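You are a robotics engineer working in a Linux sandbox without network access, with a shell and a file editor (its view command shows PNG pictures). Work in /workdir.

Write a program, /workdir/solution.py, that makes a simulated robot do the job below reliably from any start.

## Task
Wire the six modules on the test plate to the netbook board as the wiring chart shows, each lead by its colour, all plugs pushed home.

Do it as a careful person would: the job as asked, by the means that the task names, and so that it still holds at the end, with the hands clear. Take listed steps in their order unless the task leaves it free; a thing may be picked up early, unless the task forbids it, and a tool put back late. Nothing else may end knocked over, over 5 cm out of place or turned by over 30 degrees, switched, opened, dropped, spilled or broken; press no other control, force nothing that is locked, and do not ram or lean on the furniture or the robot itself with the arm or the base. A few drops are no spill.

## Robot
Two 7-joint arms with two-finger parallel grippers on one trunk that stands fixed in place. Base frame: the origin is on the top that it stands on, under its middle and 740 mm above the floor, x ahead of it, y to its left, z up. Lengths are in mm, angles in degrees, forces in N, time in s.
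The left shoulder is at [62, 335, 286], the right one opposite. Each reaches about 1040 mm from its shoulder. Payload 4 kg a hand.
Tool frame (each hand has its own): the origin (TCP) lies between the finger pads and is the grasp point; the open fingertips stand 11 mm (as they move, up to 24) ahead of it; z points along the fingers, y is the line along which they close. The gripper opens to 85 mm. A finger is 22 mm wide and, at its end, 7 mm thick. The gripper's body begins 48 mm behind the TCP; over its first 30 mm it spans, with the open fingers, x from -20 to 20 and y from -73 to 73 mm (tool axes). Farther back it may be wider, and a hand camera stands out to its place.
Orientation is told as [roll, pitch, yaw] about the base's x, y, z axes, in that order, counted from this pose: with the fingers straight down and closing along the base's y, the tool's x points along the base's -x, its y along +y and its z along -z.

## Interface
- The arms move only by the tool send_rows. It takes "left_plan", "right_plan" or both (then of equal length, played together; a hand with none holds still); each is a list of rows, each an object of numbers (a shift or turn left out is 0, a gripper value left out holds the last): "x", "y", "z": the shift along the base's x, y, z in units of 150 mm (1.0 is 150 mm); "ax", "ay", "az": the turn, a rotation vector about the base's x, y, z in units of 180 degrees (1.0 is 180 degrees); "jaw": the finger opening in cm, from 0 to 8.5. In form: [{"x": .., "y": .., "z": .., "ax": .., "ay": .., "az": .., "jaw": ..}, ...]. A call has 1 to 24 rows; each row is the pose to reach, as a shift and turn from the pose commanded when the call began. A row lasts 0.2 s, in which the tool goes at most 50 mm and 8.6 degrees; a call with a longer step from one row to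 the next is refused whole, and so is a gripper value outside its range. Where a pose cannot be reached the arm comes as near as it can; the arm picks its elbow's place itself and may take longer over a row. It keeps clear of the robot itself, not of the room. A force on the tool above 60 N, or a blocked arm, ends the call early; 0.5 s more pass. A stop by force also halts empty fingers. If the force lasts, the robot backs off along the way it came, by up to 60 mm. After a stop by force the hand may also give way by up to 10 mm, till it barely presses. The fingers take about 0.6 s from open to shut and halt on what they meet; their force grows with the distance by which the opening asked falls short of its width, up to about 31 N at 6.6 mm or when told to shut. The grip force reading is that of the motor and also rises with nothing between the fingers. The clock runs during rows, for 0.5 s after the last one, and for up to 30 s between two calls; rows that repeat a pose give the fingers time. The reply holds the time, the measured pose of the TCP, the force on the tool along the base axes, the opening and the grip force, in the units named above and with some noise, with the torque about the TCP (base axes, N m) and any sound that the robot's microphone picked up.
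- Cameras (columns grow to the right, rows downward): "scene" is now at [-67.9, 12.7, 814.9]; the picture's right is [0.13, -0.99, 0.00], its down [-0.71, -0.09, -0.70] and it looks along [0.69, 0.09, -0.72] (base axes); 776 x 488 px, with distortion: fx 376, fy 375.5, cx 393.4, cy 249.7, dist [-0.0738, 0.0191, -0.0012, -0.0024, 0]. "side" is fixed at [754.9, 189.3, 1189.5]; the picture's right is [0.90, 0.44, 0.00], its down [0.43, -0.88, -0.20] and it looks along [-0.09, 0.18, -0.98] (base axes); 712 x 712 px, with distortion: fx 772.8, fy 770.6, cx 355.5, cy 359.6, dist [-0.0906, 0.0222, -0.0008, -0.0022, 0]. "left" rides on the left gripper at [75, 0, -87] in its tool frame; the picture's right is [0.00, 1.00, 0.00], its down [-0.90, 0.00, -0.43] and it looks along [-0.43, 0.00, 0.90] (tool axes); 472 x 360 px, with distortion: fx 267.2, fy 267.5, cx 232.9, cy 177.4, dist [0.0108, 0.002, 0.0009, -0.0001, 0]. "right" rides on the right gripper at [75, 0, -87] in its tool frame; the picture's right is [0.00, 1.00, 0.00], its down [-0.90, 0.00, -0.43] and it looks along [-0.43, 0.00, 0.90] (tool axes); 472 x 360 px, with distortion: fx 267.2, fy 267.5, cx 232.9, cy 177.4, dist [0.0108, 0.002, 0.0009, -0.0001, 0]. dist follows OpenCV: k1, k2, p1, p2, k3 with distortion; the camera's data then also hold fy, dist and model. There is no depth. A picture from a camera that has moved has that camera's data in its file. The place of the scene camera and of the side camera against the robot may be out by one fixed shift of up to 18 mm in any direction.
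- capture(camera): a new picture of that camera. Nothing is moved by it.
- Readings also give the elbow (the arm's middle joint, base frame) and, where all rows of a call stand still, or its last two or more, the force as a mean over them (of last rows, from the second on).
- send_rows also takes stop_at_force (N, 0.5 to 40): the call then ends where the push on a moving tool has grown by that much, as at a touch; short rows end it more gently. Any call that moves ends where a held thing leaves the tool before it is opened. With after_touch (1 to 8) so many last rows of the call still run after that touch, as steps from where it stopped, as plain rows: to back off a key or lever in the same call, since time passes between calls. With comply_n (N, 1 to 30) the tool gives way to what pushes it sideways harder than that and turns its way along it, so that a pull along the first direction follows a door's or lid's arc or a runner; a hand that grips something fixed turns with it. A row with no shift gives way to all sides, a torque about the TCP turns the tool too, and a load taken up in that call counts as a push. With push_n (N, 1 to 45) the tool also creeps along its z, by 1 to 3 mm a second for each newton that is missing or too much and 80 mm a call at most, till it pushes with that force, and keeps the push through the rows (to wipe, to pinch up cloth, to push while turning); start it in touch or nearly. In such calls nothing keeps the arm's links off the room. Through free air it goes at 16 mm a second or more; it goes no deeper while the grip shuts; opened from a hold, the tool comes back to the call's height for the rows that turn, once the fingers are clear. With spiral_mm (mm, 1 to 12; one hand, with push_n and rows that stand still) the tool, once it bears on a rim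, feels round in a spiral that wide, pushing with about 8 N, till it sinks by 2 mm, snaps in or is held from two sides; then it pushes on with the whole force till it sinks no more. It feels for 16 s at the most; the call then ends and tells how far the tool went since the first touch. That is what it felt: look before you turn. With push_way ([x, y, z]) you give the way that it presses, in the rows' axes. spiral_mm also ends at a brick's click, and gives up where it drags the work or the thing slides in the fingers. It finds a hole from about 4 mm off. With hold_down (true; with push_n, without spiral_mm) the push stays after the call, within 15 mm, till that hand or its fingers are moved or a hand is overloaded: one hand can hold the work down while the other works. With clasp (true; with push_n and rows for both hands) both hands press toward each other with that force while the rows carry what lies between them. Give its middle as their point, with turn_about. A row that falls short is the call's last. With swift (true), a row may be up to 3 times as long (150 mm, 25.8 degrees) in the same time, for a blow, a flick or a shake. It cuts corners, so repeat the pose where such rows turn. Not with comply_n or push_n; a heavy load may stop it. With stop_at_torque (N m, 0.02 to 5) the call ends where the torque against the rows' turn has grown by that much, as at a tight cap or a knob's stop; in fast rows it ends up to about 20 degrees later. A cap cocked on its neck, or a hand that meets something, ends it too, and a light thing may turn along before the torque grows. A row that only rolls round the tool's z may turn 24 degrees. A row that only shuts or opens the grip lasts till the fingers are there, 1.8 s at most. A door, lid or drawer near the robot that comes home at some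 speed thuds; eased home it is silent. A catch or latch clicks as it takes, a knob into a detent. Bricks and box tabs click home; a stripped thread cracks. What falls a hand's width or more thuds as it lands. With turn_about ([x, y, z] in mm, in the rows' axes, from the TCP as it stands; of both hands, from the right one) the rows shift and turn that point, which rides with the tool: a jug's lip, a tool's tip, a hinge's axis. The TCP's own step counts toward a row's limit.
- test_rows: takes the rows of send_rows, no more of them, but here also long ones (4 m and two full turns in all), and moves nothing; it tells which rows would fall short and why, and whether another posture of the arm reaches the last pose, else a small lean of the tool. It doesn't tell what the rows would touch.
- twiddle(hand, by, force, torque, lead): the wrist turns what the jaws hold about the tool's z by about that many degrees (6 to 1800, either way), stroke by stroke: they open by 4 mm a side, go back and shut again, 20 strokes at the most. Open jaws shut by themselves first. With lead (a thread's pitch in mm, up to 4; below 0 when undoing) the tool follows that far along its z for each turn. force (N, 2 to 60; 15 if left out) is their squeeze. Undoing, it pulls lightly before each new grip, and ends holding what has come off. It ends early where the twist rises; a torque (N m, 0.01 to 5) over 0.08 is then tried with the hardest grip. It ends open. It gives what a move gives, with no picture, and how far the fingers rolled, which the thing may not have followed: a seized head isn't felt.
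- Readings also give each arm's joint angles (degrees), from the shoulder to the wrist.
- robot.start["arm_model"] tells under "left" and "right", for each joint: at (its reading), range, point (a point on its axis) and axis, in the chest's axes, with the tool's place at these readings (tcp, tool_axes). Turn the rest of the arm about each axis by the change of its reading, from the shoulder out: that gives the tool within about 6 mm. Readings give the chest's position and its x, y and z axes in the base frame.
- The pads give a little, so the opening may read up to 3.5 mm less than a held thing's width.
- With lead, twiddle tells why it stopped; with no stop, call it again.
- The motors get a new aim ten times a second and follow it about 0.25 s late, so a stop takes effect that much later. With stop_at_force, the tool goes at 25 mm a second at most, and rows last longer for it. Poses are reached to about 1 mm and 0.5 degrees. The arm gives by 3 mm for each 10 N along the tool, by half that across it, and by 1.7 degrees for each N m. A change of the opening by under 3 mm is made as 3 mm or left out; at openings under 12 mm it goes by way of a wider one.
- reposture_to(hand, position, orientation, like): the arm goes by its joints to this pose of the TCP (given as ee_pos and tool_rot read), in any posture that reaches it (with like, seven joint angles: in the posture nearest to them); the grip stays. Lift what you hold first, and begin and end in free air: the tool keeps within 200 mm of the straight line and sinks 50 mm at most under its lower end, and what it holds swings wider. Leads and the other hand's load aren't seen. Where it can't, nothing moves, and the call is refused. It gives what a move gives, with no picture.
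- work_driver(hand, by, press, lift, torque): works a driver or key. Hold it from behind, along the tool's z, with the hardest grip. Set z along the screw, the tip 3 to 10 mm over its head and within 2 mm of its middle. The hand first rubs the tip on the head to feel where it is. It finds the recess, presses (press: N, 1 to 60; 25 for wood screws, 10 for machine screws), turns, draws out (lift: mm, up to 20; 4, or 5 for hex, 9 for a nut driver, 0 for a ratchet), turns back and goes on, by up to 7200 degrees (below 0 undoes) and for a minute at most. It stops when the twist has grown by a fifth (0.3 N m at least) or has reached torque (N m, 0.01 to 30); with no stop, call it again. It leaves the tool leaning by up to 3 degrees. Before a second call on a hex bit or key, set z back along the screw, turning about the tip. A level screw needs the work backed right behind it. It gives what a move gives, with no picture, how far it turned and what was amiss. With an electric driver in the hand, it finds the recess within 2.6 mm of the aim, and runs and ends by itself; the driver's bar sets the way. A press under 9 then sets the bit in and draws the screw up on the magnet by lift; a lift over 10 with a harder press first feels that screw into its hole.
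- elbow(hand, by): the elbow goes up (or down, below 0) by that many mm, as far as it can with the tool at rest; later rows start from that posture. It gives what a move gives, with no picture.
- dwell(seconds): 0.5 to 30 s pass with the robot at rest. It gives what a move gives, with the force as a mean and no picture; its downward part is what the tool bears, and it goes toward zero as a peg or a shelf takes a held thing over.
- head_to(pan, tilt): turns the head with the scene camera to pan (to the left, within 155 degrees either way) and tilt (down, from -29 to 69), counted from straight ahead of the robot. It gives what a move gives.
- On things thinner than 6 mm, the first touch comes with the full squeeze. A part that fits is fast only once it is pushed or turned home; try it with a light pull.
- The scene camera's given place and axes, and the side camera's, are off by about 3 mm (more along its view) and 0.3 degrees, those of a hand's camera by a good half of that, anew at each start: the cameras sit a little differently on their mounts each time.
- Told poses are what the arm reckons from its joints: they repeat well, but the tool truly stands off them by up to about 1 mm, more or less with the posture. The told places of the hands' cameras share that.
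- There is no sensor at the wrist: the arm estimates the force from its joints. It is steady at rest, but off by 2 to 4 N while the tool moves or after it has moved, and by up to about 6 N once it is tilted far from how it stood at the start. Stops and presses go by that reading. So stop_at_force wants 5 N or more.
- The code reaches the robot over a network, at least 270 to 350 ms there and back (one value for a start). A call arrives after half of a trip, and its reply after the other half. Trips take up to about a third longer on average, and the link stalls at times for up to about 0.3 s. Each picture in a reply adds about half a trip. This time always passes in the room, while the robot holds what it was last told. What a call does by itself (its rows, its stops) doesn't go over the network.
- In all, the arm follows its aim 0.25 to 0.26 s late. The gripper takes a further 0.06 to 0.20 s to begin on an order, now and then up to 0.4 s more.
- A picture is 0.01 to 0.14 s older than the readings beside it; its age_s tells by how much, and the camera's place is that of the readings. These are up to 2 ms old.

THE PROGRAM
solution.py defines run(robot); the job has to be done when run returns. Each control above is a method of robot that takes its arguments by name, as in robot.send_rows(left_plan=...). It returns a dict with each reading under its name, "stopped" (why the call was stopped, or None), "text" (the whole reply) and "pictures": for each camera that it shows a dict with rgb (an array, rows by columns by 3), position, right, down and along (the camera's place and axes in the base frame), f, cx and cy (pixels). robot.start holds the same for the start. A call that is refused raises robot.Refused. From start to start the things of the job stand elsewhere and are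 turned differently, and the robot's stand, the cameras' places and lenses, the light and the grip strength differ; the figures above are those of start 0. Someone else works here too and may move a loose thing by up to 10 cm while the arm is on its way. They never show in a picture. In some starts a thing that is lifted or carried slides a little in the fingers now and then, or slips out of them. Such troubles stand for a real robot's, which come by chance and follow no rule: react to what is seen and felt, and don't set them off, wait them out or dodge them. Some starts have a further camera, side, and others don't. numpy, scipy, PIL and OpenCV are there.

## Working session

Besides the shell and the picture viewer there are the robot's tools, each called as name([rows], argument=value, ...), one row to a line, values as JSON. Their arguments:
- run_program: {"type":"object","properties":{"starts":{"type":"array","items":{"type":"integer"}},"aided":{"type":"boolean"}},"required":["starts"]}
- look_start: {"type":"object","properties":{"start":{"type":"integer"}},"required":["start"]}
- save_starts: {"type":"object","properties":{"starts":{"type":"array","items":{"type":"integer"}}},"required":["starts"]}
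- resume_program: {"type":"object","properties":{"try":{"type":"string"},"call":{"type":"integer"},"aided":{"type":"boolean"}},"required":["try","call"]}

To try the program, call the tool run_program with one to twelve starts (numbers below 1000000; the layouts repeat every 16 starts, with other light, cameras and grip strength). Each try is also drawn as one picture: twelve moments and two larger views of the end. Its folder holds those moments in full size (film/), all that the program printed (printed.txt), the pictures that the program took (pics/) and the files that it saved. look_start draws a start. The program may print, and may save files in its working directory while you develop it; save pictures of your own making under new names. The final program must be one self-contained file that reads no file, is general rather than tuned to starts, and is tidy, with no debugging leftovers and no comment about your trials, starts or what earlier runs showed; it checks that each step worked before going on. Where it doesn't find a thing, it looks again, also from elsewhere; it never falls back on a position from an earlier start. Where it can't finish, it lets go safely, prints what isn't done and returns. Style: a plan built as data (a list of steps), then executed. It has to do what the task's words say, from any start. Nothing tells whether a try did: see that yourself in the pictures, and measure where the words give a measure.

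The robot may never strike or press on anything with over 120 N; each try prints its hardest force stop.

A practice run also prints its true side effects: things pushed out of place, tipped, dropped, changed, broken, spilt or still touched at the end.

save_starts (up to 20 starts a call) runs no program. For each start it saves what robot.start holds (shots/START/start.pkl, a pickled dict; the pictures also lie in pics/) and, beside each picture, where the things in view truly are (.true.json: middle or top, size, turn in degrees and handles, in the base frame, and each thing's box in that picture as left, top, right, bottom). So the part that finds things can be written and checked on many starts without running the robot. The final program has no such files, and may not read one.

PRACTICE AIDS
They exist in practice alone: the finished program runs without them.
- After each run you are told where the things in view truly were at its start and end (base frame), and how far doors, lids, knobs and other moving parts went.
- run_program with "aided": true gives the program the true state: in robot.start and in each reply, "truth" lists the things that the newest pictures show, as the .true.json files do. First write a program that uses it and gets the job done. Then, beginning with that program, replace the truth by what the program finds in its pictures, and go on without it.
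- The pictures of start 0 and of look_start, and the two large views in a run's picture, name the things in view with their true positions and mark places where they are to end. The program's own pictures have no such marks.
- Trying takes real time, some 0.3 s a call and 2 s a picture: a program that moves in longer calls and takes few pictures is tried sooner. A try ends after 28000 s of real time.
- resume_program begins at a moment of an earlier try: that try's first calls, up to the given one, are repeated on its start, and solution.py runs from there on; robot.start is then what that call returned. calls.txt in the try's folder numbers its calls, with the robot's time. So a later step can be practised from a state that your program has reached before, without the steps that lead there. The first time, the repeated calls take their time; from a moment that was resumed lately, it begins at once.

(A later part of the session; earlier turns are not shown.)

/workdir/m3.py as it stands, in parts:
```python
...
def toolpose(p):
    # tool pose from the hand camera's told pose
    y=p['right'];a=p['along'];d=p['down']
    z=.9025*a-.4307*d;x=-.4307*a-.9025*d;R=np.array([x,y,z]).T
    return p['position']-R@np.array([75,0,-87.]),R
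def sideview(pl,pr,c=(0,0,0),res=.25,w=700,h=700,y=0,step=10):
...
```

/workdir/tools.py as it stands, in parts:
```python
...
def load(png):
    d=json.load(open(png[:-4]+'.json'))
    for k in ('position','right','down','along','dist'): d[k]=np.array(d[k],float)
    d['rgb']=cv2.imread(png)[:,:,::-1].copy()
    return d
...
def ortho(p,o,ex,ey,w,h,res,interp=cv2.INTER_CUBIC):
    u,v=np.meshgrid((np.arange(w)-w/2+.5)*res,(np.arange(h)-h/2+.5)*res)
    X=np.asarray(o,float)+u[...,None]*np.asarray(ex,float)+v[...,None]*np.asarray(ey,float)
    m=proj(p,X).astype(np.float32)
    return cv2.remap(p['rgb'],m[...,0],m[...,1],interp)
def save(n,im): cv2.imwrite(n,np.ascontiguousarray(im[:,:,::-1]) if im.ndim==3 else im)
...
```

```bash
cd /workdir; cat tools.py; cat sh.py; cat m2.py; cat m3.py; ls runs; ls runs/010_start16 runs/010_start16/pics; cut -c1-600 runs/010_start16/printed.txt | head -40
```

```text
import cv2,numpy as np,json,glob,pickle
def load(png):
    d=json.load(open(png[:-4]+'.json'))
    for k in ('position','right','down','along','dist'): d[k]=np.array(d[k],float)
    d['rgb']=cv2.imread(png)[:,:,::-1].copy()
    return d
def proj(p,X):
    X=np.asarray(X,float)-p['position']
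    z=X@p['along']; x=X@p['right']/z; y=X@p['down']/z
    k1,k2,p1,p2,k3=p['dist']; r2=x*x+y*y; k=1+k1*r2+k2*r2*r2+k3*r2**3
    xd=x*k+2*p1*x*y+p2*(r2+2*x*x); yd=y*k+p1*(r2+2*y*y)+2*p2*x*y
    return np.stack([p['f']*xd+p['cx'],p['fy']*yd+p['cy']],-1)
def ortho(p,o,ex,ey,w,h,res,interp=cv2.INTER_CUBIC):
    u,v=np.meshgrid((np.arange(w)-w/2+.5)*res,(np.arange(h)-h/2+.5)*res)
    X=np.asarray(o,float)+u[...,None]*np.asarray(ex,float)+v[...,None]*np.asarray(ey,float)
    m=proj(p,X).astype(np.float32)
    return cv2.remap(p['rgb'],m[...,0],m[...,1],interp)
def save(n,im): cv2.imwrite(n,np.ascontiguousarray(im[:,:,::-1]) if im.ndim==3 else im)
def grid(ims,n):
    ims=list(ims)
    while len(ims)%n: ims.append(ims[0]*0)
    return np.vstack([np.hstack(ims[i:i+n]) for i in range(0,len(ims),n)])
import sys
from tools import *
# sh.py run cols scale ids...   (ids: number, or a-b, or 'all')
run=glob.glob(f'runs/{sys.argv[1]}*')[0];n=int(sys.argv[2]);sc=float(sys.argv[3])
fs=sorted(glob.glob(run+'/pics/*.png'),key=lambda f:int(f.split('/')[-1].split('_')[0]));sel=[]
for a in sys.argv[4:]:
    lo,hi=(a.split('-')+[a])[:2]
    sel+=[f for f in fs if int(lo)<=int(f.split('/')[-1].split('_')[0])<=int(hi)]
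ims=[]
for f in sel:
    im=cv2.imread(f);w,h=int(472*sc),int(360*sc);k=min(w/im.shape[1],h/im.shape[0])
    im=cv2.resize(im,None,fx=k,fy=k,interpolation=cv2.INTER_CUBIC if k>1 else cv2.INTER_AREA);o=np.zeros((h,w,3),np.uint8);o[:im.shape[0],:im.shape[1]]=im[:h,:w]
    cv2.putText(o,f.split('/')[-1][:-4],(4,16),0,.55,(255,0,255),2);ims.append(o)
cv2.imwrite('v/a.png',grid(ims,n));print(len(ims))
from tools import *
from base0 import T,U,V,Z,C
from scipy.optimize import least_squares
from scipy.spatial.transform import Rotation as Rot
ids=[4,7,10,12,14,17,19,21,24,26,28,31,34,36,38,41,43,45,48,50]
P=[load(f'runs/002_start1/pics/{i:03d}_left.png') for i in ids]
SK=dict(CAM=(-101,71,'u'),SPK=(-101,-2,'j'),TP=(-101,-75,'u'),A=(-32,56.5,'b'),B=(31.5,56.5,'b'),C=(-32,-2,'u'),D=(31.5,-2,'u'),E=(-32,-61,'j'),F=(31.5,-61,'u'),FAN=(100,71,'b'),DRV=(100,-2,'u'),CHG=(100,-75,'b'))
res=.2
def tmpl(k):
    n=91;x,y=np.meshgrid((np.arange(n)-n//2)*res,(np.arange(n)-n//2)*res)
    if k=='u': d=np.maximum(abs(x)-6.9,abs(y)-3.1)
    else: d=np.hypot(x,y)-(3.6 if k=='b' else 2.6)
    return np.exp(-d*d/(2*.5**2)).astype(np.float32)
def adj(p,x):
    q=dict(p);M=np.array([p['right'],p['down'],p['along']]).T
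    q['position']=p['position']+M@x[:3];M=M@Rot.from_rotvec(x[3:6],degrees=True).as_matrix()
    q['right'],q['down'],q['along']=M.T;return q
X={n:np.array([s[0],s[1],28.]) for n,s in SK.items()};cal=np.zeros(6)
for it in range(3):
    obs=[];pat={n:[] for n in SK}
    for i,p in enumerate(P):
        q=adj(p,cal)
        for n,s in SK.items():
            c=T(*X[n]);px=proj(q,c)
            if not(15<px[0]<457 and 15<px[1]<345) or (px[1]>205 and abs(px[0]-234)>75): continue
            w=131 if it==0 else 111
            o=ortho(q,c,U,-V,w,w,res).astype(np.float32).mean(2)
            r=cv2.matchTemplate(o,tmpl(s[2]),cv2.TM_CCOEFF_NORMED)
            _,mx,_,(a,b)=cv2.minMaxLoc(r)
            if mx<.55 or not(0<a<r.shape[1]-1 and 0<b<r.shape[0]-1): continue
            da=.5*(r[b,a-1]-r[b,a+1])/(r[b,a-1]-2*mx+r[b,a+1]);db=.5*(r[b-1,a]-r[b+1,a])/(r[b-1,a]-2*mx+r[b+1,a])
            h=(r.shape[0]-1)/2
            obs.append((i,n,proj(q,c+U*(a+da-h)*res-V*(b+db-h)*res),mx))
            pat[n].append(ortho(q,c+U*(a+da-h)*res-V*(b+db-h)*res,U,-V,300,300,.1))
    names=list(SK)
    def f(x):
        Q=[adj(p,x[:6]) for p in P]
        return np.concatenate([proj(Q[i],T(*x[6+3*names.index(n):9+3*names.index(n)]))-px for i,n,px,_ in obs])
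    r=least_squares(f,np.r_[cal,np.concatenate([X[n] for n in names])],loss='soft_l1',f_scale=.5)
    cal=r.x[:6]
    for k,n in enumerate(names): X[n]=r.x[6+3*k:9+3*k]
    print(len(obs),np.median(abs(r.fun)),r.fun.std(),cal.round(2))
for n in names: print(n,X[n].round(2),len(pat[n]))
e=r.fun.reshape(-1,2)
for i in range(len(P)):
    m=[k for k,o in enumerate(obs) if o[0]==i]; print(ids[i],len(m),e[m].mean(0).round(2),e[m].std(0).round(2))
save('v/a.png',grid([np.clip(np.median(pat[n],0)*1.6,0,255).astype(np.uint8) for n in names],4))
from tools import *
def toolpose(p):
    # tool pose from the hand camera's told pose
    y=p['right'];a=p['along'];d=p['down']
    z=.9025*a-.4307*d;x=-.4307*a-.9025*d;R=np.array([x,y,z]).T
    return p['position']-R@np.array([75,0,-87.]),R
def sideview(pl,pr,c=(0,0,0),res=.25,w=700,h=700,y=0,step=10):
    t,R=toolpose(pl)
    im=ortho(pr,t+R@np.array([c[0],y,c[2]]),R[:,0],R[:,2],w,h,res).copy()
    im=(255*(im/255.)**.7).astype(np.uint8)
    for k in range(-300,301,step):
        a=int(w/2+(k-c[0])/res);b=int(h/2+(k-c[2])/res)
        o=im.copy();cv2.line(o,(a,0),(a,h),(255,0,0) if k==0 else (0,255,255),1);cv2.line(o,(0,b),(w,b),(255,0,0) if k==0 else (0,255,255),1)
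        im=cv2.addWeighted(im,.7,o,.3,0)
        cv2.putText(im,str(k),(a,12),0,.4,(255,0,0));cv2.putText(im,str(k),(0,b),0,.4,(255,0,0))
    return im
if __name__=='__main__':
    f=lambda n:load(f'runs/003_start1/pics/{n}.png')
    a=sideview(f('026_left'),f('028_right'),(20,0,-60),.4,700,700,step=20)
    b=sideview(f('039_left'),f('040_right'),(0,0,10),.15,700,700)
    ims=[]
    for n,c,h in (('006_left',[578,152,5.5],-47),('009_left',[505,169,9],-41),('011_left',[470,159,5.5],-40)):
        d=np.array([np.cos(np.radians(h)),np.sin(np.radians(h)),0]);ims.append(ortho(f(n),np.array(c)-8*d,np.cross(d,[0,0,1]),-d,230,700,.1))
    save('v/a.png',np.hstack([a,b]))
002_start1
003_start1
004_start1
005_start1
006_start1
007_start1
008_start1
009_start1
010_start16
010_start21
010_start24
010_start31
runs/010_start16:
calls.txt
film
film.png
log.pkl
pics
printed.txt
solution.py

runs/010_start16/pics:
000_left.json
000_left.png
000_right.json
000_right.png
000_scene.json
000_scene.png
000_side.json
000_side.png
007_left.json
007_left.png
010_left.json
010_left.png
012_left.json
012_left.png
015_left.json
015_left.png
017_left.json
017_left.png
019_left.json
019_left.png
022_left.json
022_left.png
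024_left.json
024_left.png
026_left.json
026_left.png
029_left.json
029_left.png
031_left.json
031_left.png
035_left.json
035_left.png
039_left.json
039_left.png
041_left.json
041_left.png
044_left.json
044_left.png
046_left.json
046_left.png
048_left.json
048_left.png
051_left.json
051_left.png
t=2.9 left z=329.5 err [ 0.2  1.  -0.5] 0.2 f=[ 0.2 -0.2  1. ] gap=85.2 
t=6.3 left z=329.6 err [ 0.1  1.1 -0.4] 0.1 f=[ 0.6 -0.4  1.3] gap=85.2 
{'stopped': None, 'text': 'left hand would fall short: row 2 (row 2: joint 4, 6 at its end (1 is at the shoulder); short by 285.0 mm and 0.0 degrees; no clear posture reaches the last pose from here)', 'left hand would fall short': 'row 2 (row 2: joint 4, 6 at its end (1 is at the shoulder); short by 285.0 mm and 0.0 degrees; no clear posture reaches the last pose from here)', 'truth': [{'name': 'white lead', 'centre': [824.0, 570.0, 2.0], 'corners': [[759.0, 654.0, 5.0], [889.0, 484.0, 5.0], [889.0, 484.0, 5.0], [759.0, 654.0, 5.0]], 'top_z': 5.0}, {'name': 'white plug', 'centre': [904.0, 465
{'stopped': None, 'text': 'every row is in reach', 'every row is in reach': '', 'truth': [{'name': 'white lead', 'centre': [824.0, 570.0, 2.0], 'corners': [[759.0, 654.0, 5.0], [889.0, 484.0, 5.0], [889.0, 484.0, 5.0], [759.0, 654.0, 5.0]], 'top_z': 5.0}, {'name': 'white plug', 'centre': [904.0, 465.0, 5.0], 'size': [17.0, 9.0, 35.0], 'yaw': 37.0, 'tilt': 90, 'foot_top_z': [0.0, 9.0]}, {'name': 'white plug', 'centre': [744.0, 674.0, 5.0], 'size': [17.0, 9.0, 35.0], 'yaw': 37.0, 'tilt': 90, 'foot_top_z': [0.0, 9.0]}, {'name': 'green lead', 'centre': [368.0, 275.0, 2.0], 'corners': [[309.0, 364.
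t=8.8 left z=289.1 err [-0.4  0.8 -0.4] 0.3 f=[-1.  -0.6  0.3] gap=85.2 
t=11.9 left z=169.3 err [ 0.3 -0.2 -0.2] 0.3 f=[ 0.4 -0.7 -0.1] gap=85.2 
t=15.2 left z=229.4 err [-0.1 -0.1 -0.1] 0.3 f=[ 0.4  0.1 -0.9] gap=85.2 
t=17.9 left z=60.8 err [-0.4  0.1  0.1] 0.4 f=[ 0.2  0.1 -0.2] gap=85.2 
t=20.0 left z=60.6 err [ 0.7 -0.3 -0.1] 0.4 f=[-0.9  0.6  0. ] gap=85.2 
t=22.0 left z=60.1 err [ 0.3  0.5 -0.6] 0.2 f=[-0.6 -1.  -0.7] gap=85.2 
t=24.8 left z=60.8 err [-0.1  1.   0.1] 0.2 f=[ 0.1  1.2 -0.3] gap=85.2 
t=27.1 left z=60.4 err [-0.6 -0.1 -0.3] 0.2 f=[-1.   0.9 -1.3] gap=85.2 
t=29.2 left z=61.1 err [-0.4  0.1  0.4] 0.2 f=[0.  0.6 0.3] gap=85.2 
t=31.6 left z=61.1 err [ 0.6 -1.1  0.4] 0.2 f=[-0.1 -0.5 -0.5] gap=85.2 
t=34.2 left z=60.0 err [-0.5 -1.4 -0.7] 0.3 f=[-0.1  0.7 -1.3] gap=85.2 
t=38.2 left z=229.2 err [-0.2 -0.5 -0.3] 0.1 f=[0.7 0.  0.2] gap=85.2 
t=40.8 left z=229.1 err [ 0.  -0.2 -0.4] 0.3 f=[2.4 0.  0.7] gap=85.2 
t=45.5 left z=250.3 err [-0.3 -0.1  0.3] 0.2 f=[1.1 0.3 1.2] gap=85.2 
t=47.6 left z=72.3 err [-1.3  0.2 -0.3] 0.2 f=[ 2.2 -0.4  0.5] gap=85.2 
t=49.9 left z=72.8 err [-0.9  0.5  0.2] 0.2 f=[ 3.2 -0.5 -0.1] gap=85.2 
t=52.3 left z=72.7 err [0.1 0.1 0.1] 0.2 f=[2.4 0.3 1.7] gap=85.2 
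t=54.4 left z=72.5 err [-0.7  0.2 -0.1] 0.3 f=[ 2.3 -0.9  1.7] gap=85.2 
t=56.3 left z=71.8 err [-0.3 -0.3  0.2] 0.2 f=[ 0.7 -0.6  0.7] gap=85.2 
t=58.6 left z=72.0 err [-0.4  0.2  0.4] 0.2 f=[ 1.6 -0.8  0.6] gap=85.2 
```

```bash
cd /workdir; python3 sh.py 010_start16 4 1.0 1-200; cp v/a.png v/b.png; python3 sh.py 010_start24 4 1.0 1-200; cat runs/010_start16/solution.py | tail -45
```

```text
18
18
def rpy(R): return Rot.from_matrix(R@R0).as_euler('xyz',degrees=True).tolist()
def repost(A,K,p,R):
    e,q,P=K.best(np.asarray(p,float),R)
    print('repost',np.round(e,1),q.round(0))
    d=A.r.reposture_to(hand=A.h,position=[float(x) for x in p],orientation=rpy(R),like=q.tolist())
    A.take(d);A.cp,A.cR=A.p.copy(),A.R.copy();print(' ->',d['clock'],A.p,A.q,d['stopped'])
    A.move(p,R)
def pickpose(c,head,th,back,low=1.5):
    """c: plug middle; back: how far behind the middle the low finger corner lies"""
    R=tool(head+180,-(90-th));d=np.array([np.cos(np.radians(head)),np.sin(np.radians(head)),0])
    corner=np.array([c[0],c[1],low])-back*d
    return corner-R@np.array([-11,0,24.]),R,d
SOCK=dict(CAM=(-100,72),SPK=(-100,0),TP=(-100,-72),A=(-32,58),B=(32,58),C=(-32,0),D=(32,0),E=(-32,-58),F=(32,-58),FAN=(100,72),DRV=(100,0),CHG=(100,-72))
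def sock(n): return T(SOCK[n][0]-.3,SOCK[n][1]-2.36,30.4)
def truth(d,col):
    for t in d.get('truth',[]):
        if t['name'].startswith(col+' plug'):
            c=np.array(t['centre'])-C;print('   TRUTH',t['name'],np.round([c@U,c@V,c[2]],1),t['yaw'],t['tilt'],t['foot_top_z'])
def extra(d):
    return [l for l in d['text'].split('\n') if not l.startswith(('left_','right_','clock','chest','head','left joints','right joints'))]
def run(robot):
    L=Arm(robot,'left');log=[]
    def shot(tag):
        d=robot.capture(camera='left');log.append((tag,d['pictures']['left'],d.get('truth'),L.d['left_ee_pos'],L.d['left_tool_rot']));return d
    L.move(T(-60,60,330),tool(-45,0))
    L.move(T(-60,60,330),tool(-135,0))
    r=robot.test_rows(left_plan=[dict(x=1.0),dict(x=3.0)]);print({k:v for k,v in r.items()})
    r=robot.test_rows(left_plan=[dict(x=-.5),dict(x=-.5,az=.1)]);print({k:v for k,v in r.items()})
    L.view(T(0,60,0),-135,-25,400,hold=1);shot('plate')
    L.view(T(0,0,0),-135,-25,280,hold=1);shot('plate')
    L.view(T(270,50,0),-135,-25,340,hold=1);d=shot('right')
    P=[t for t in d['truth'] if 'plug' in t['name'] and (np.array(t['centre'])-C)@U>150]
    for t in sorted(P,key=lambda t:-(np.array(t['centre'])-C)@V):
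        c=np.array(t['centre'])
        for dv in (45,-45):
            R=tool(-135,-35);L.move(c+[0,0,170]+dv*V-10*U-R@np.array([75,0,-87.]),R,hold=1);shot('near')
    L.view(T(0,0,0),-135,-25,340,hold=1)
    L.view(T(-280,50,0),-180,-25,340,hold=1);d=shot('left')
    L.move(T(-280,50,250),tool(-270,-10))
    P=[t for t in d['truth'] if 'plug' in t['name'] and (np.array(t['centre'])-C)@U<-150 and (np.array(t['centre'])-C)@V<50]
    for t in P:
        c=np.array(t['centre'])
        for dv in (45,-45):
            R=tool(-270,-15);L.move(c+[0,0,170]+dv*U+20*V-R@np.array([75,0,-87.]),R,hold=1);shot('near')
    pickle.dump(log,open('log.pkl','wb'))
```

View /workdir/v/b.png

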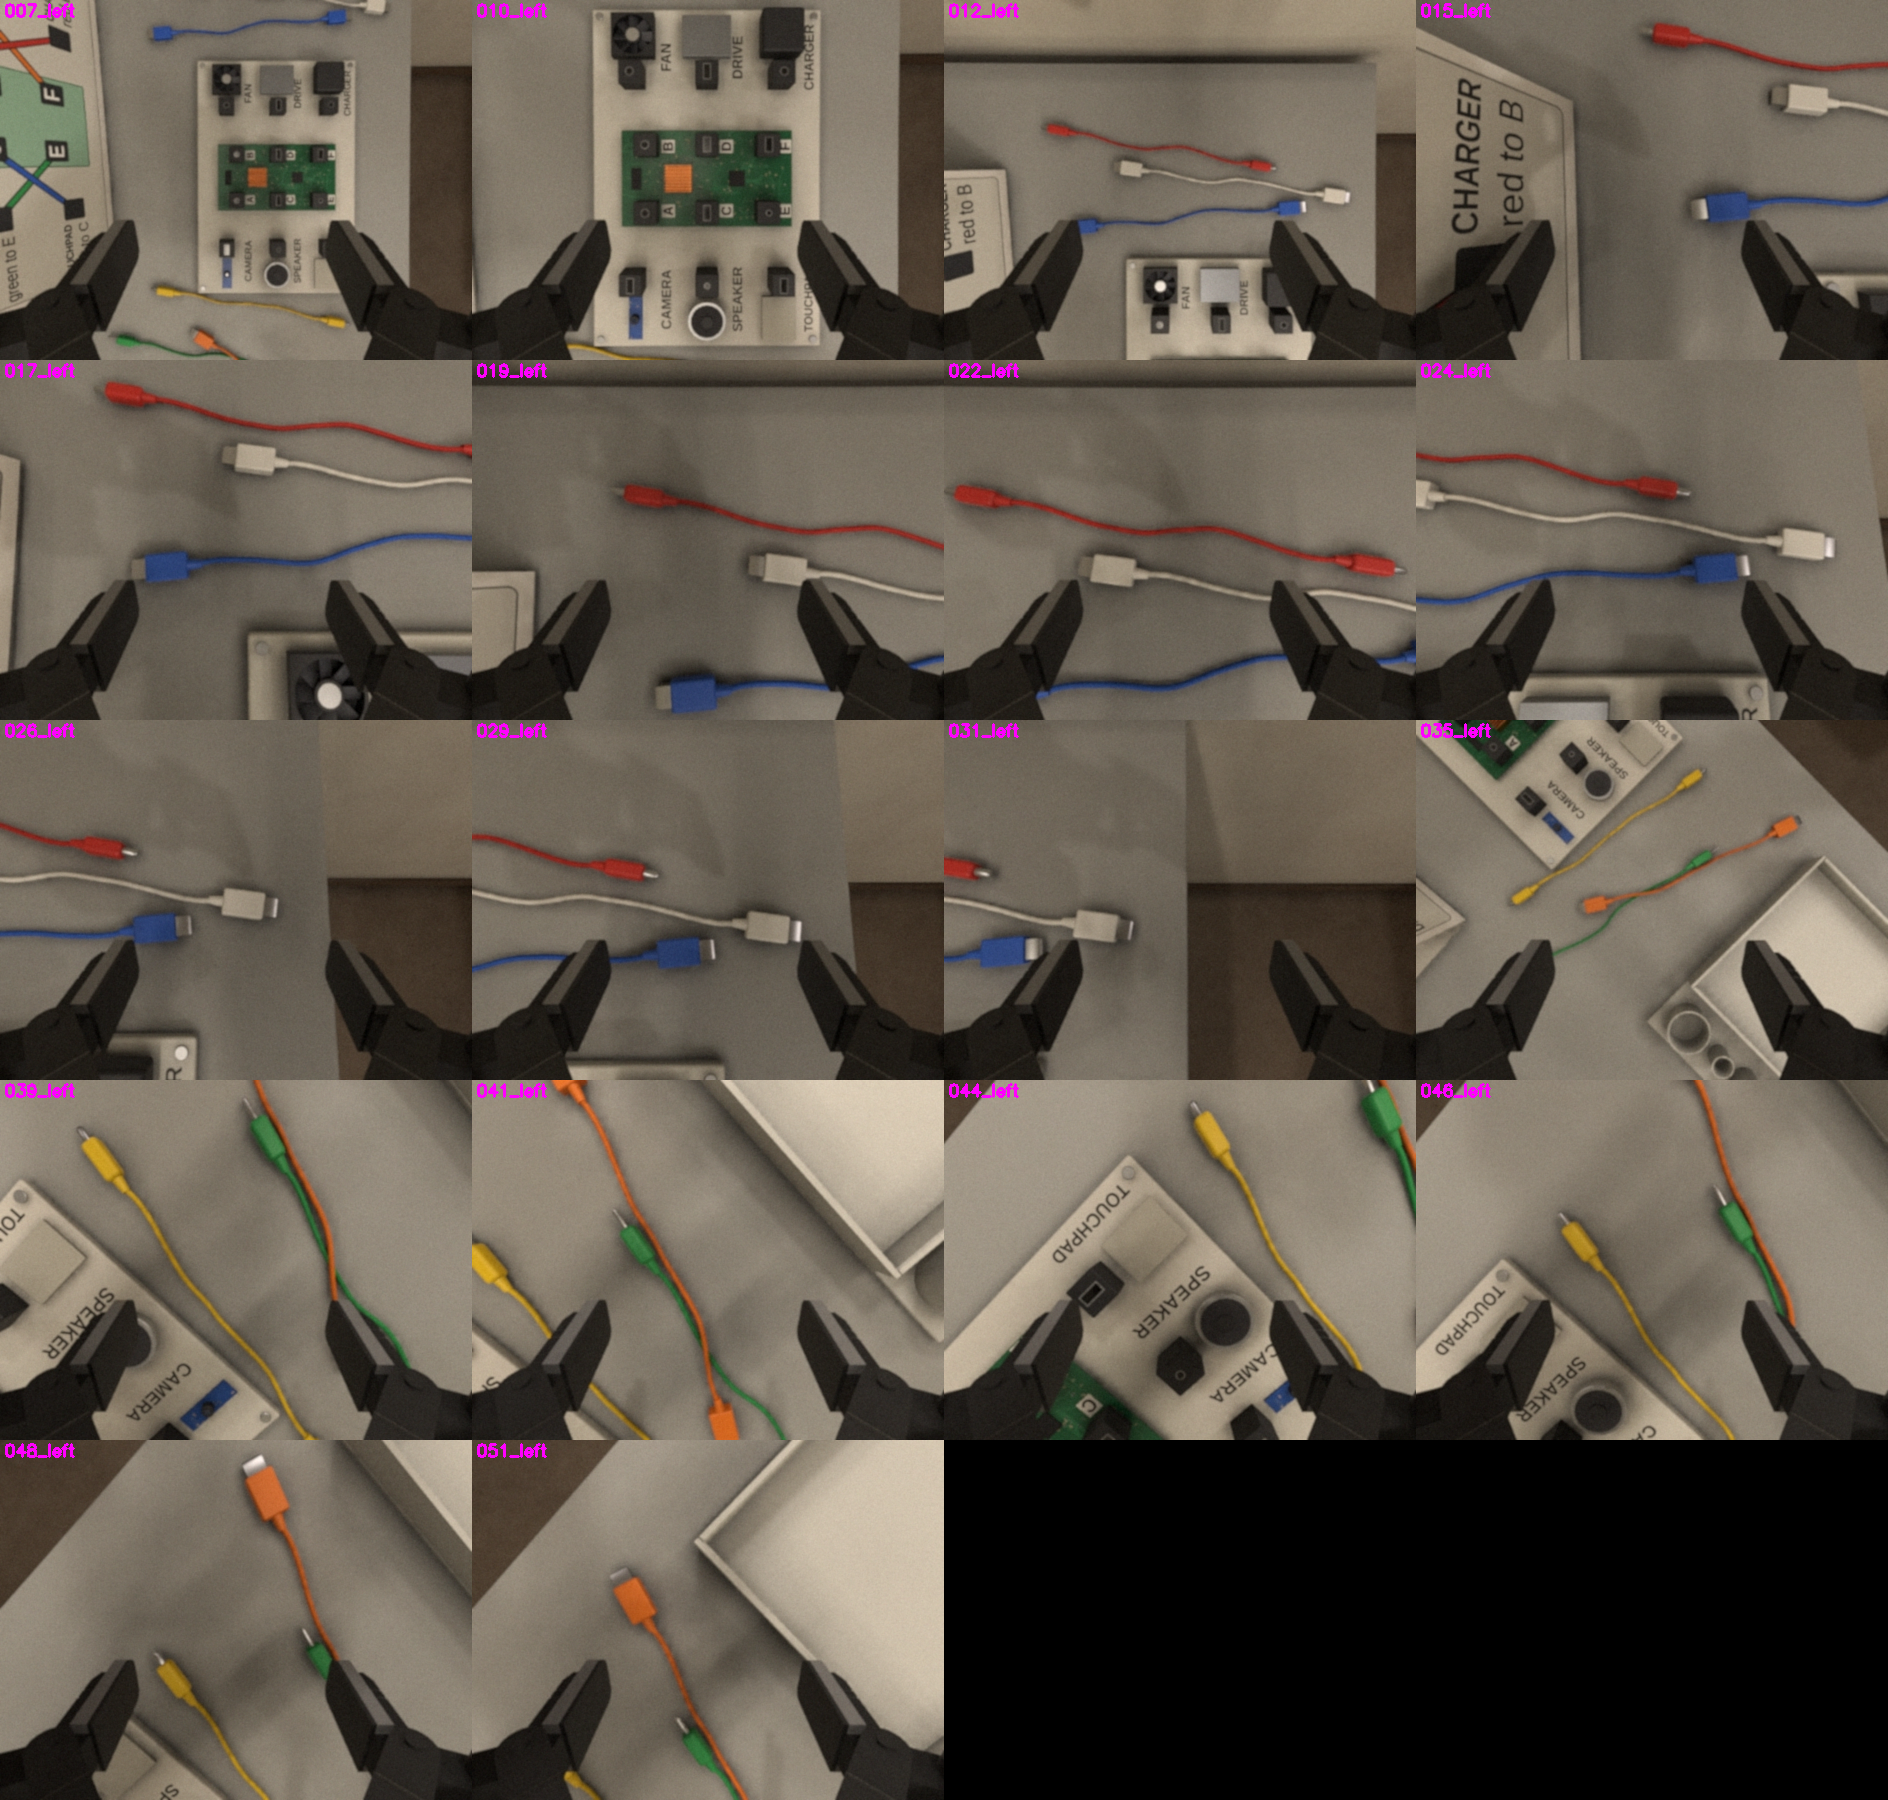

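View /workdir/v/a.png

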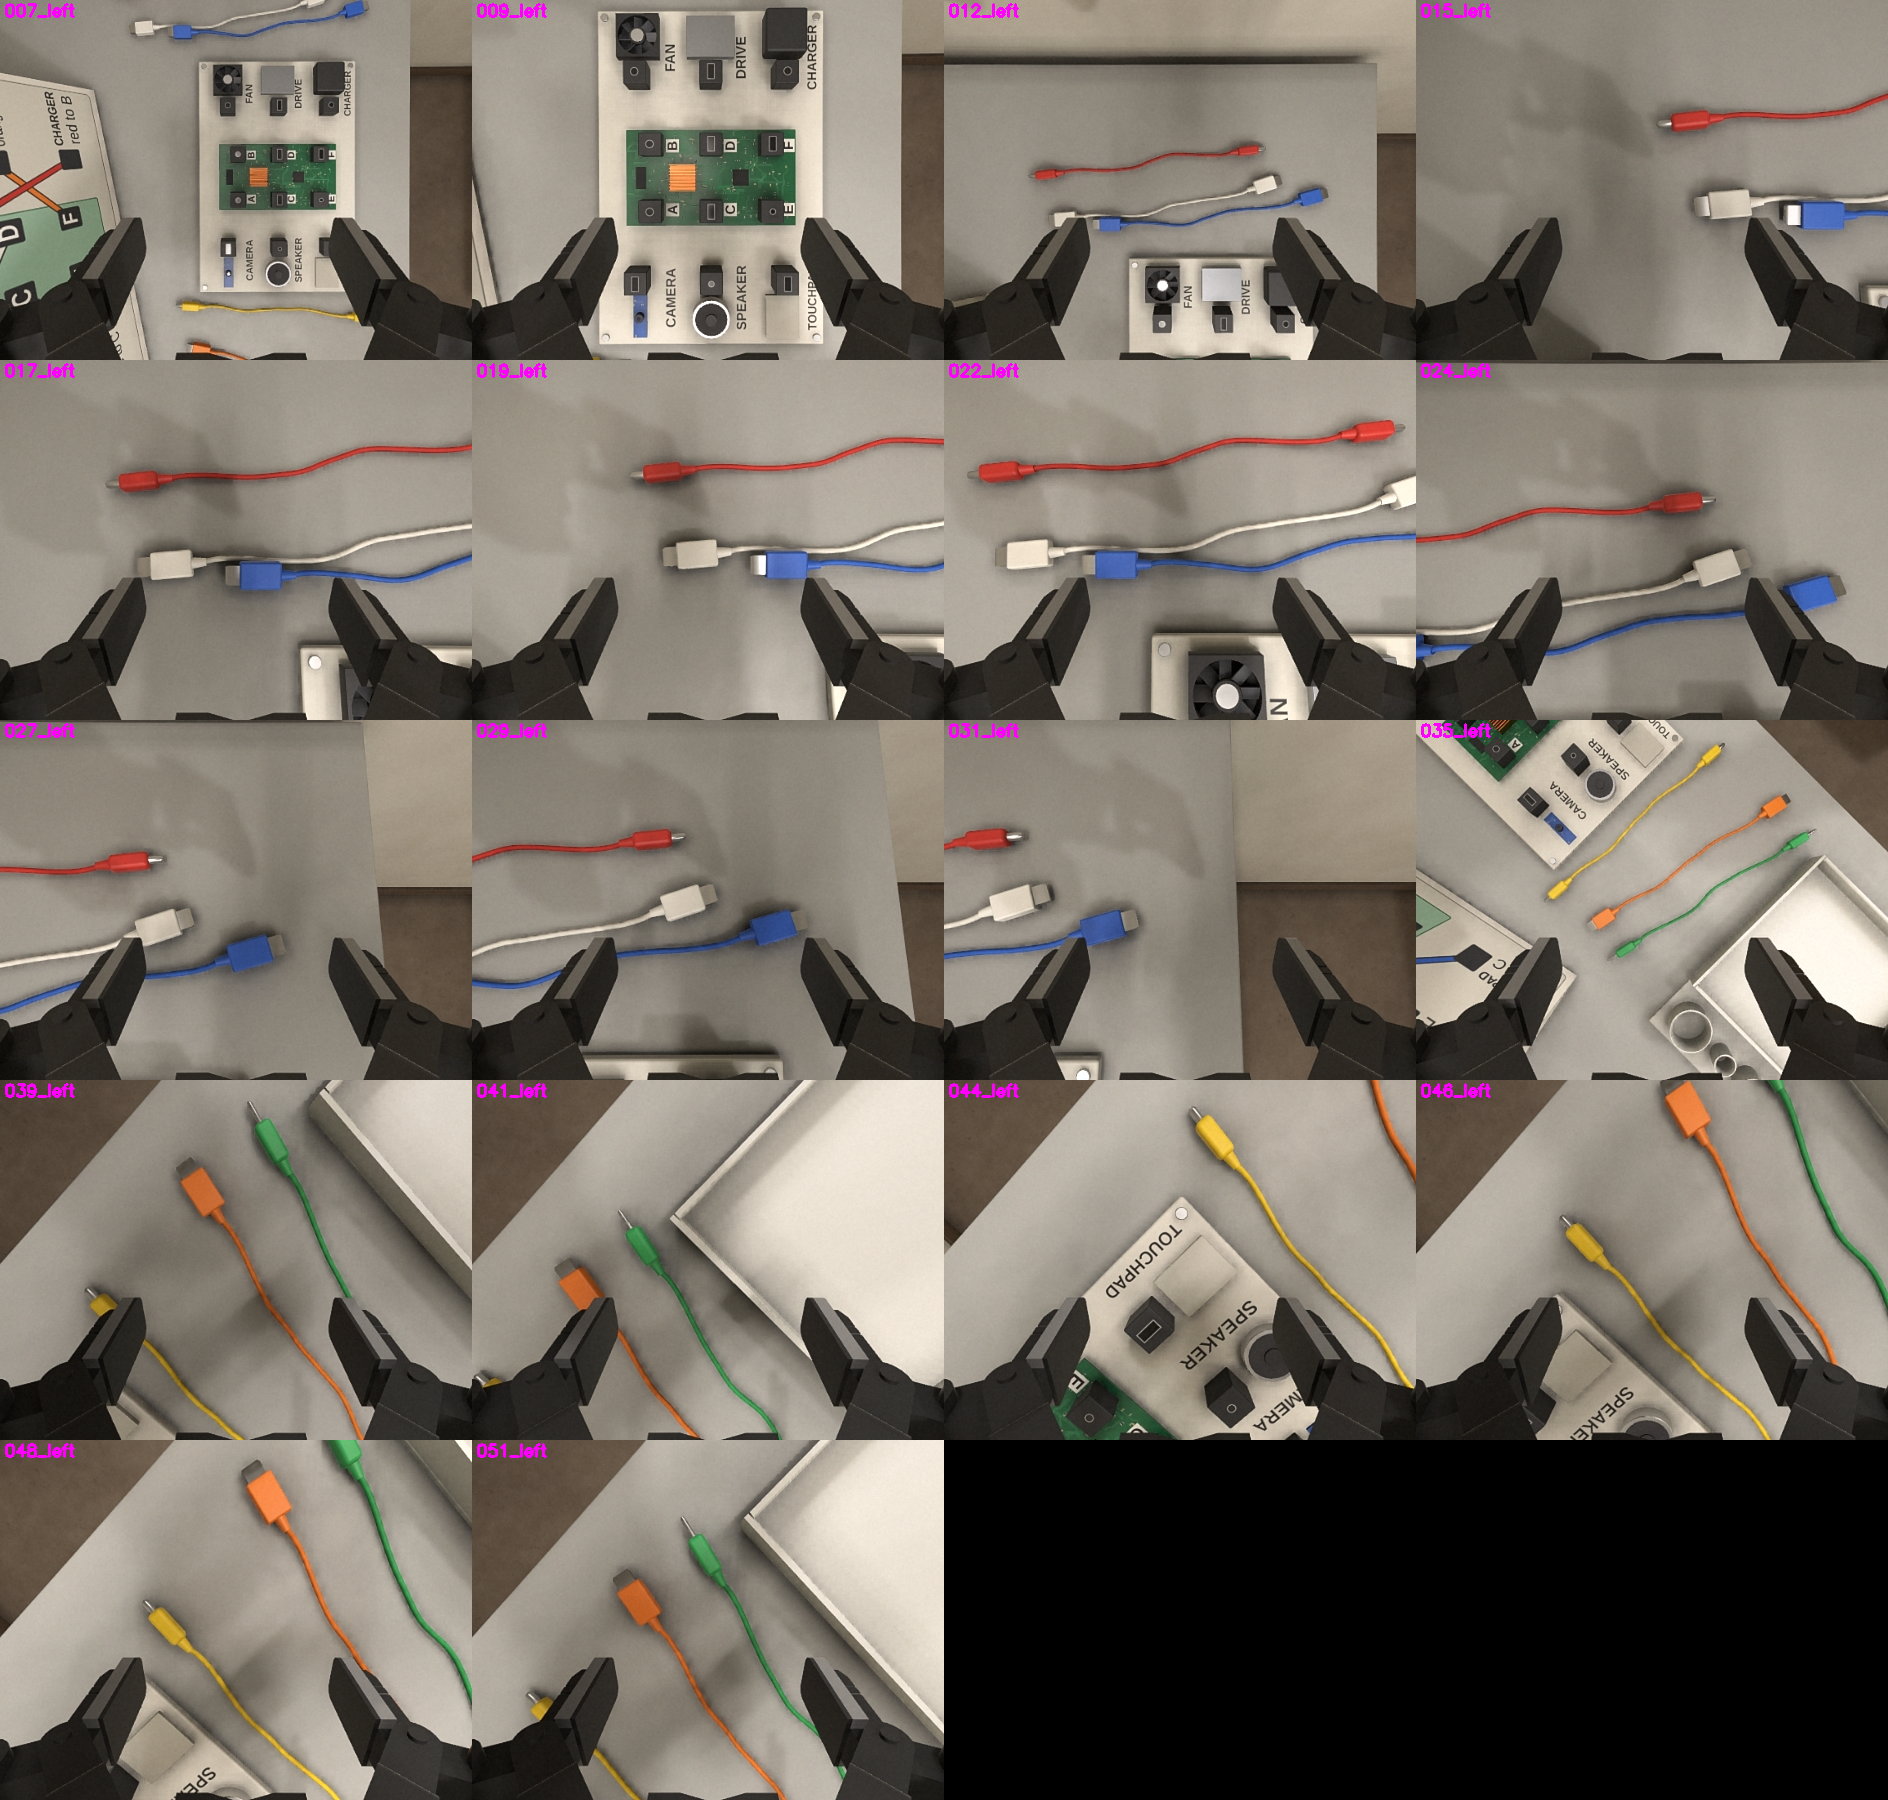

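View /workdir/start0/pics/000_scene.png

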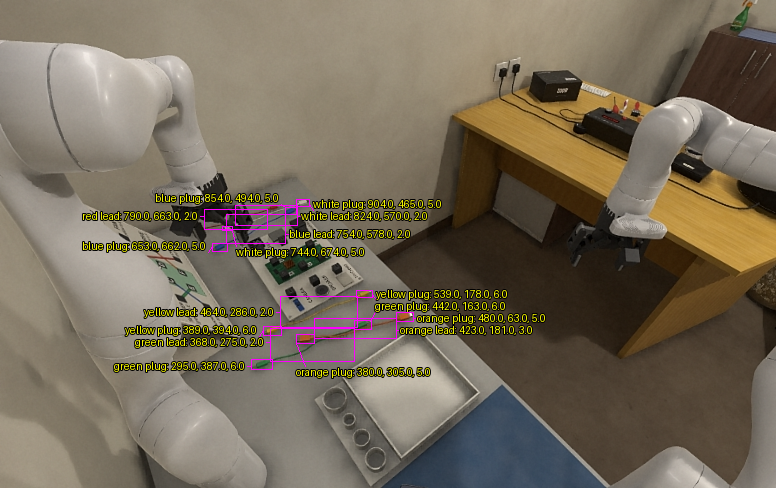

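```bash
cd /workdir; ls runs/003_start1/pics/*.png | xargs -n1 basename | tr '\n' ' '; python3 sh.py 003 4 1.0 20-60; python3 - <<'E'
import json
t=json.load(open('shots/0/pics/000_side.true.json'))
for x in (t if isinstance(t,list) else t.get('things',t)): print(str(x)[:230])
E
```

```text
000_left.png 000_right.png 000_scene.png 000_side.png 006_left.png 009_left.png 011_left.png 013_left.png 017_right.png 019_left.png 020_right.png 023_left.png 024_right.png 026_left.png 028_right.png 030_left.png 031_right.png 035_left.png 036_right.png 037_side.png 039_left.png 040_right.png 041_side.png 13
{'name': 'white lead', 'centre': [824.0, 570.0, 2.0], 'corners': [[759.0, 654.0, 5.0], [889.0, 484.0, 5.0], [889.0, 484.0, 5.0], [759.0, 654.0, 5.0]], 'top_z': 5.0, 'box': [487, 258, 519, 385]}
{'name': 'white plug', 'centre': [904.0, 465.0, 5.0], 'size': [17.0, 9.0, 35.0], 'yaw': 37.0, 'tilt': 90, 'foot_top_z': [0.0, 9.0], 'box': [515, 384, 529, 412]}
{'name': 'white plug', 'centre': [744.0, 674.0, 5.0], 'size': [17.0, 9.0, 35.0], 'yaw': 37.0, 'tilt': 90, 'foot_top_z': [0.0, 9.0], 'box': [478, 232, 492, 259]}
{'name': 'green lead', 'centre': [368.0, 275.0, 2.0], 'corners': [[309.0, 364.0, 6.0], [427.0, 186.0, 6.0], [427.0, 186.0, 6.0], [309.0, 364.0, 6.0]], 'top_z': 6.0, 'box': [154, 294, 167, 424]}
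{'name': 'green plug', 'centre': [442.0, 163.0, 6.0], 'size': [11.0, 11.0, 40.0], 'yaw': 33.0, 'tilt': 90, 'foot_top_z': [0.0, 11.0], 'box': [162, 424, 171, 456]}
{'name': 'green plug', 'centre': [295.0, 387.0, 6.0], 'size': [11.0, 11.0, 40.0], 'yaw': 32.0, 'tilt': 90, 'foot_top_z': [0.0, 11.0], 'box': [151, 265, 159, 295]}
{'name': 'blue lead', 'centre': [754.0, 578.0, 2.0], 'corners': [[671.0, 646.0, 5.0], [671.0, 646.0, 5.0], [836.0, 509.0, 5.0], [836.0, 509.0, 5.0]], 'top_z': 5.0, 'box': [437, 239, 495, 356]}
{'name': 'blue plug', 'centre': [854.0, 494.0, 5.0], 'size': [17.0, 9.0, 35.0], 'yaw': 50.0, 'tilt': 90, 'foot_top_z': [0.0, 9.0], 'box': [492, 355, 510, 382]}
{'name': 'blue plug', 'centre': [653.0, 662.0, 5.0], 'size': [17.0, 9.0, 35.0], 'yaw': 50.0, 'tilt': 90, 'foot_top_z': [0.0, 9.0], 'box': [423, 215, 440, 240]}
{'name': 'yellow lead', 'centre': [464.0, 286.0, 2.0], 'corners': [[403.0, 374.0, 6.0], [525.0, 198.0, 6.0], [525.0, 198.0, 6.0], [403.0, 374.0, 6.0]], 'top_z': 6.0, 'box': [209, 313, 226, 445]}
{'name': 'yellow plug', 'centre': [539.0, 178.0, 6.0], 'size': [11.0, 11.0, 36.0], 'yaw': 35.0, 'tilt': 90, 'foot_top_z': [0.0, 11.0], 'box': [222, 445, 231, 474]}
{'name': 'yellow plug', 'centre': [389.0, 394.0, 6.0], 'size': [11.0, 11.0, 36.0], 'yaw': 35.0, 'tilt': 90, 'foot_top_z': [0.0, 11.0], 'box': [204, 287, 212, 314]}
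{'name': 'orange lead', 'centre': [423.0, 181.0, 3.0], 'corners': [[386.0, 281.0, 6.0], [468.0, 84.0, 5.0], [468.0, 84.0, 5.0], [386.0, 281.0, 6.0]], 'top_z': 6.0, 'box': [155, 360, 174, 496]}
{'name': 'orange plug', 'centre': [480.0, 63.0, 5.0], 'size': [17.0, 9.0, 35.0], 'yaw': 28.0, 'tilt': 90, 'foot_top_z': [0.0, 9.0], 'box': [150, 496, 163, 525]}
{'name': 'orange plug', 'centre': [380.0, 305.0, 5.0], 'size': [17.0, 9.0, 35.0], 'yaw': 14.0, 'tilt': 88, 'foot_top_z': [0.0, 10.0], 'box': [167, 334, 182, 361]}
{'name': 'red lead', 'centre': [790.0, 663.0, 2.0], 'corners': [[729.0, 751.0, 6.0], [851.0, 575.0, 6.0], [851.0, 575.0, 6.0], [729.0, 751.0, 6.0]], 'top_z': 6.0, 'box': [494, 200, 521, 323]}
```

View /workdir/v/a.png

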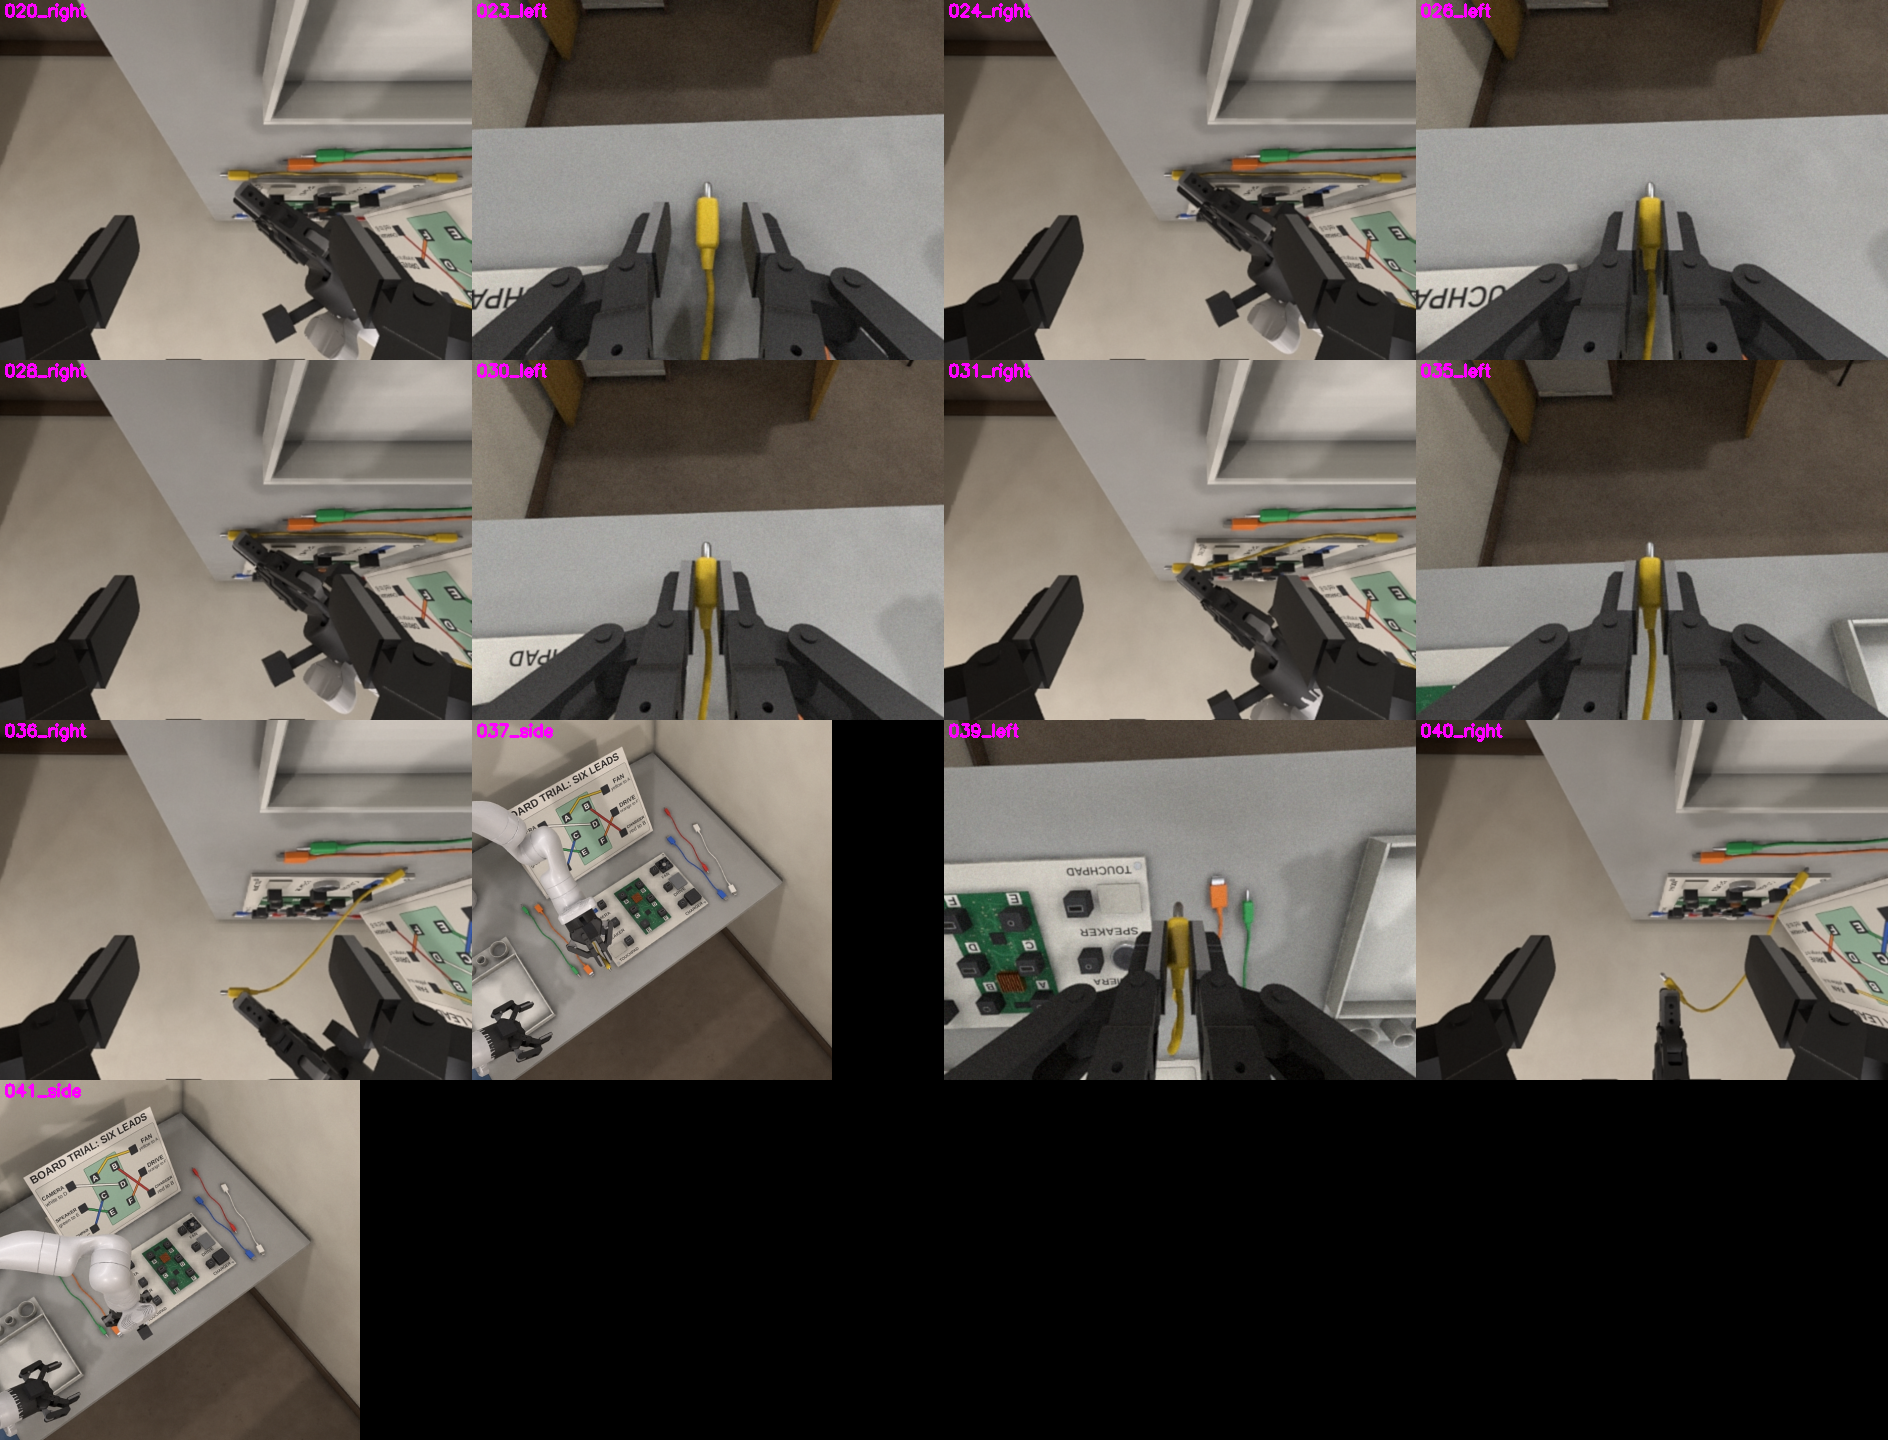

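```bash
cd /workdir; cat > /tmp/a.py <<'E'
import sys; sys.path.insert(0,'.')
from m3 import *
f=lambda n:load(f'runs/003_start1/pics/{n}.png')
a=sideview(f('026_left'),f('028_right'),(20,0,-80),.4,700,700,step=20)
p=f('041_side');t,R=toolpose(f('039_left'))
b=ortho(p,t+R@np.array([0,0,-90]),R[:,0],R[:,1],700,700,.4)
for k in range(-140,141,20):
    cv2.line(b,(int(350+k/.4),0),(int(350+k/.4),8),(255,0,0));cv2.line(b,(0,int(350+k/.4)),(8,int(350+k/.4)),(255,0,0))
save('v/a.png',np.hstack([a,b]))
E
python3 /tmp/a.py; python3 - <<'E'
import json,glob
for s in (0,1,2,3):
  for f in glob.glob(f'shots/{s}/pics/*side.true.json')+glob.glob(f'shots/{s}/pics/*scene.true.json'):
    t=json.load(open(f))
    print(s,[str(x)[:250] for x in t if 'plug' not in x['name'] and 'lead' not in x['name']])
E
```

```text
Traceback (most recent call last):
  File "<stdin>", line 5, in <module>
TypeError: string indices must be integers, not 'str'
```

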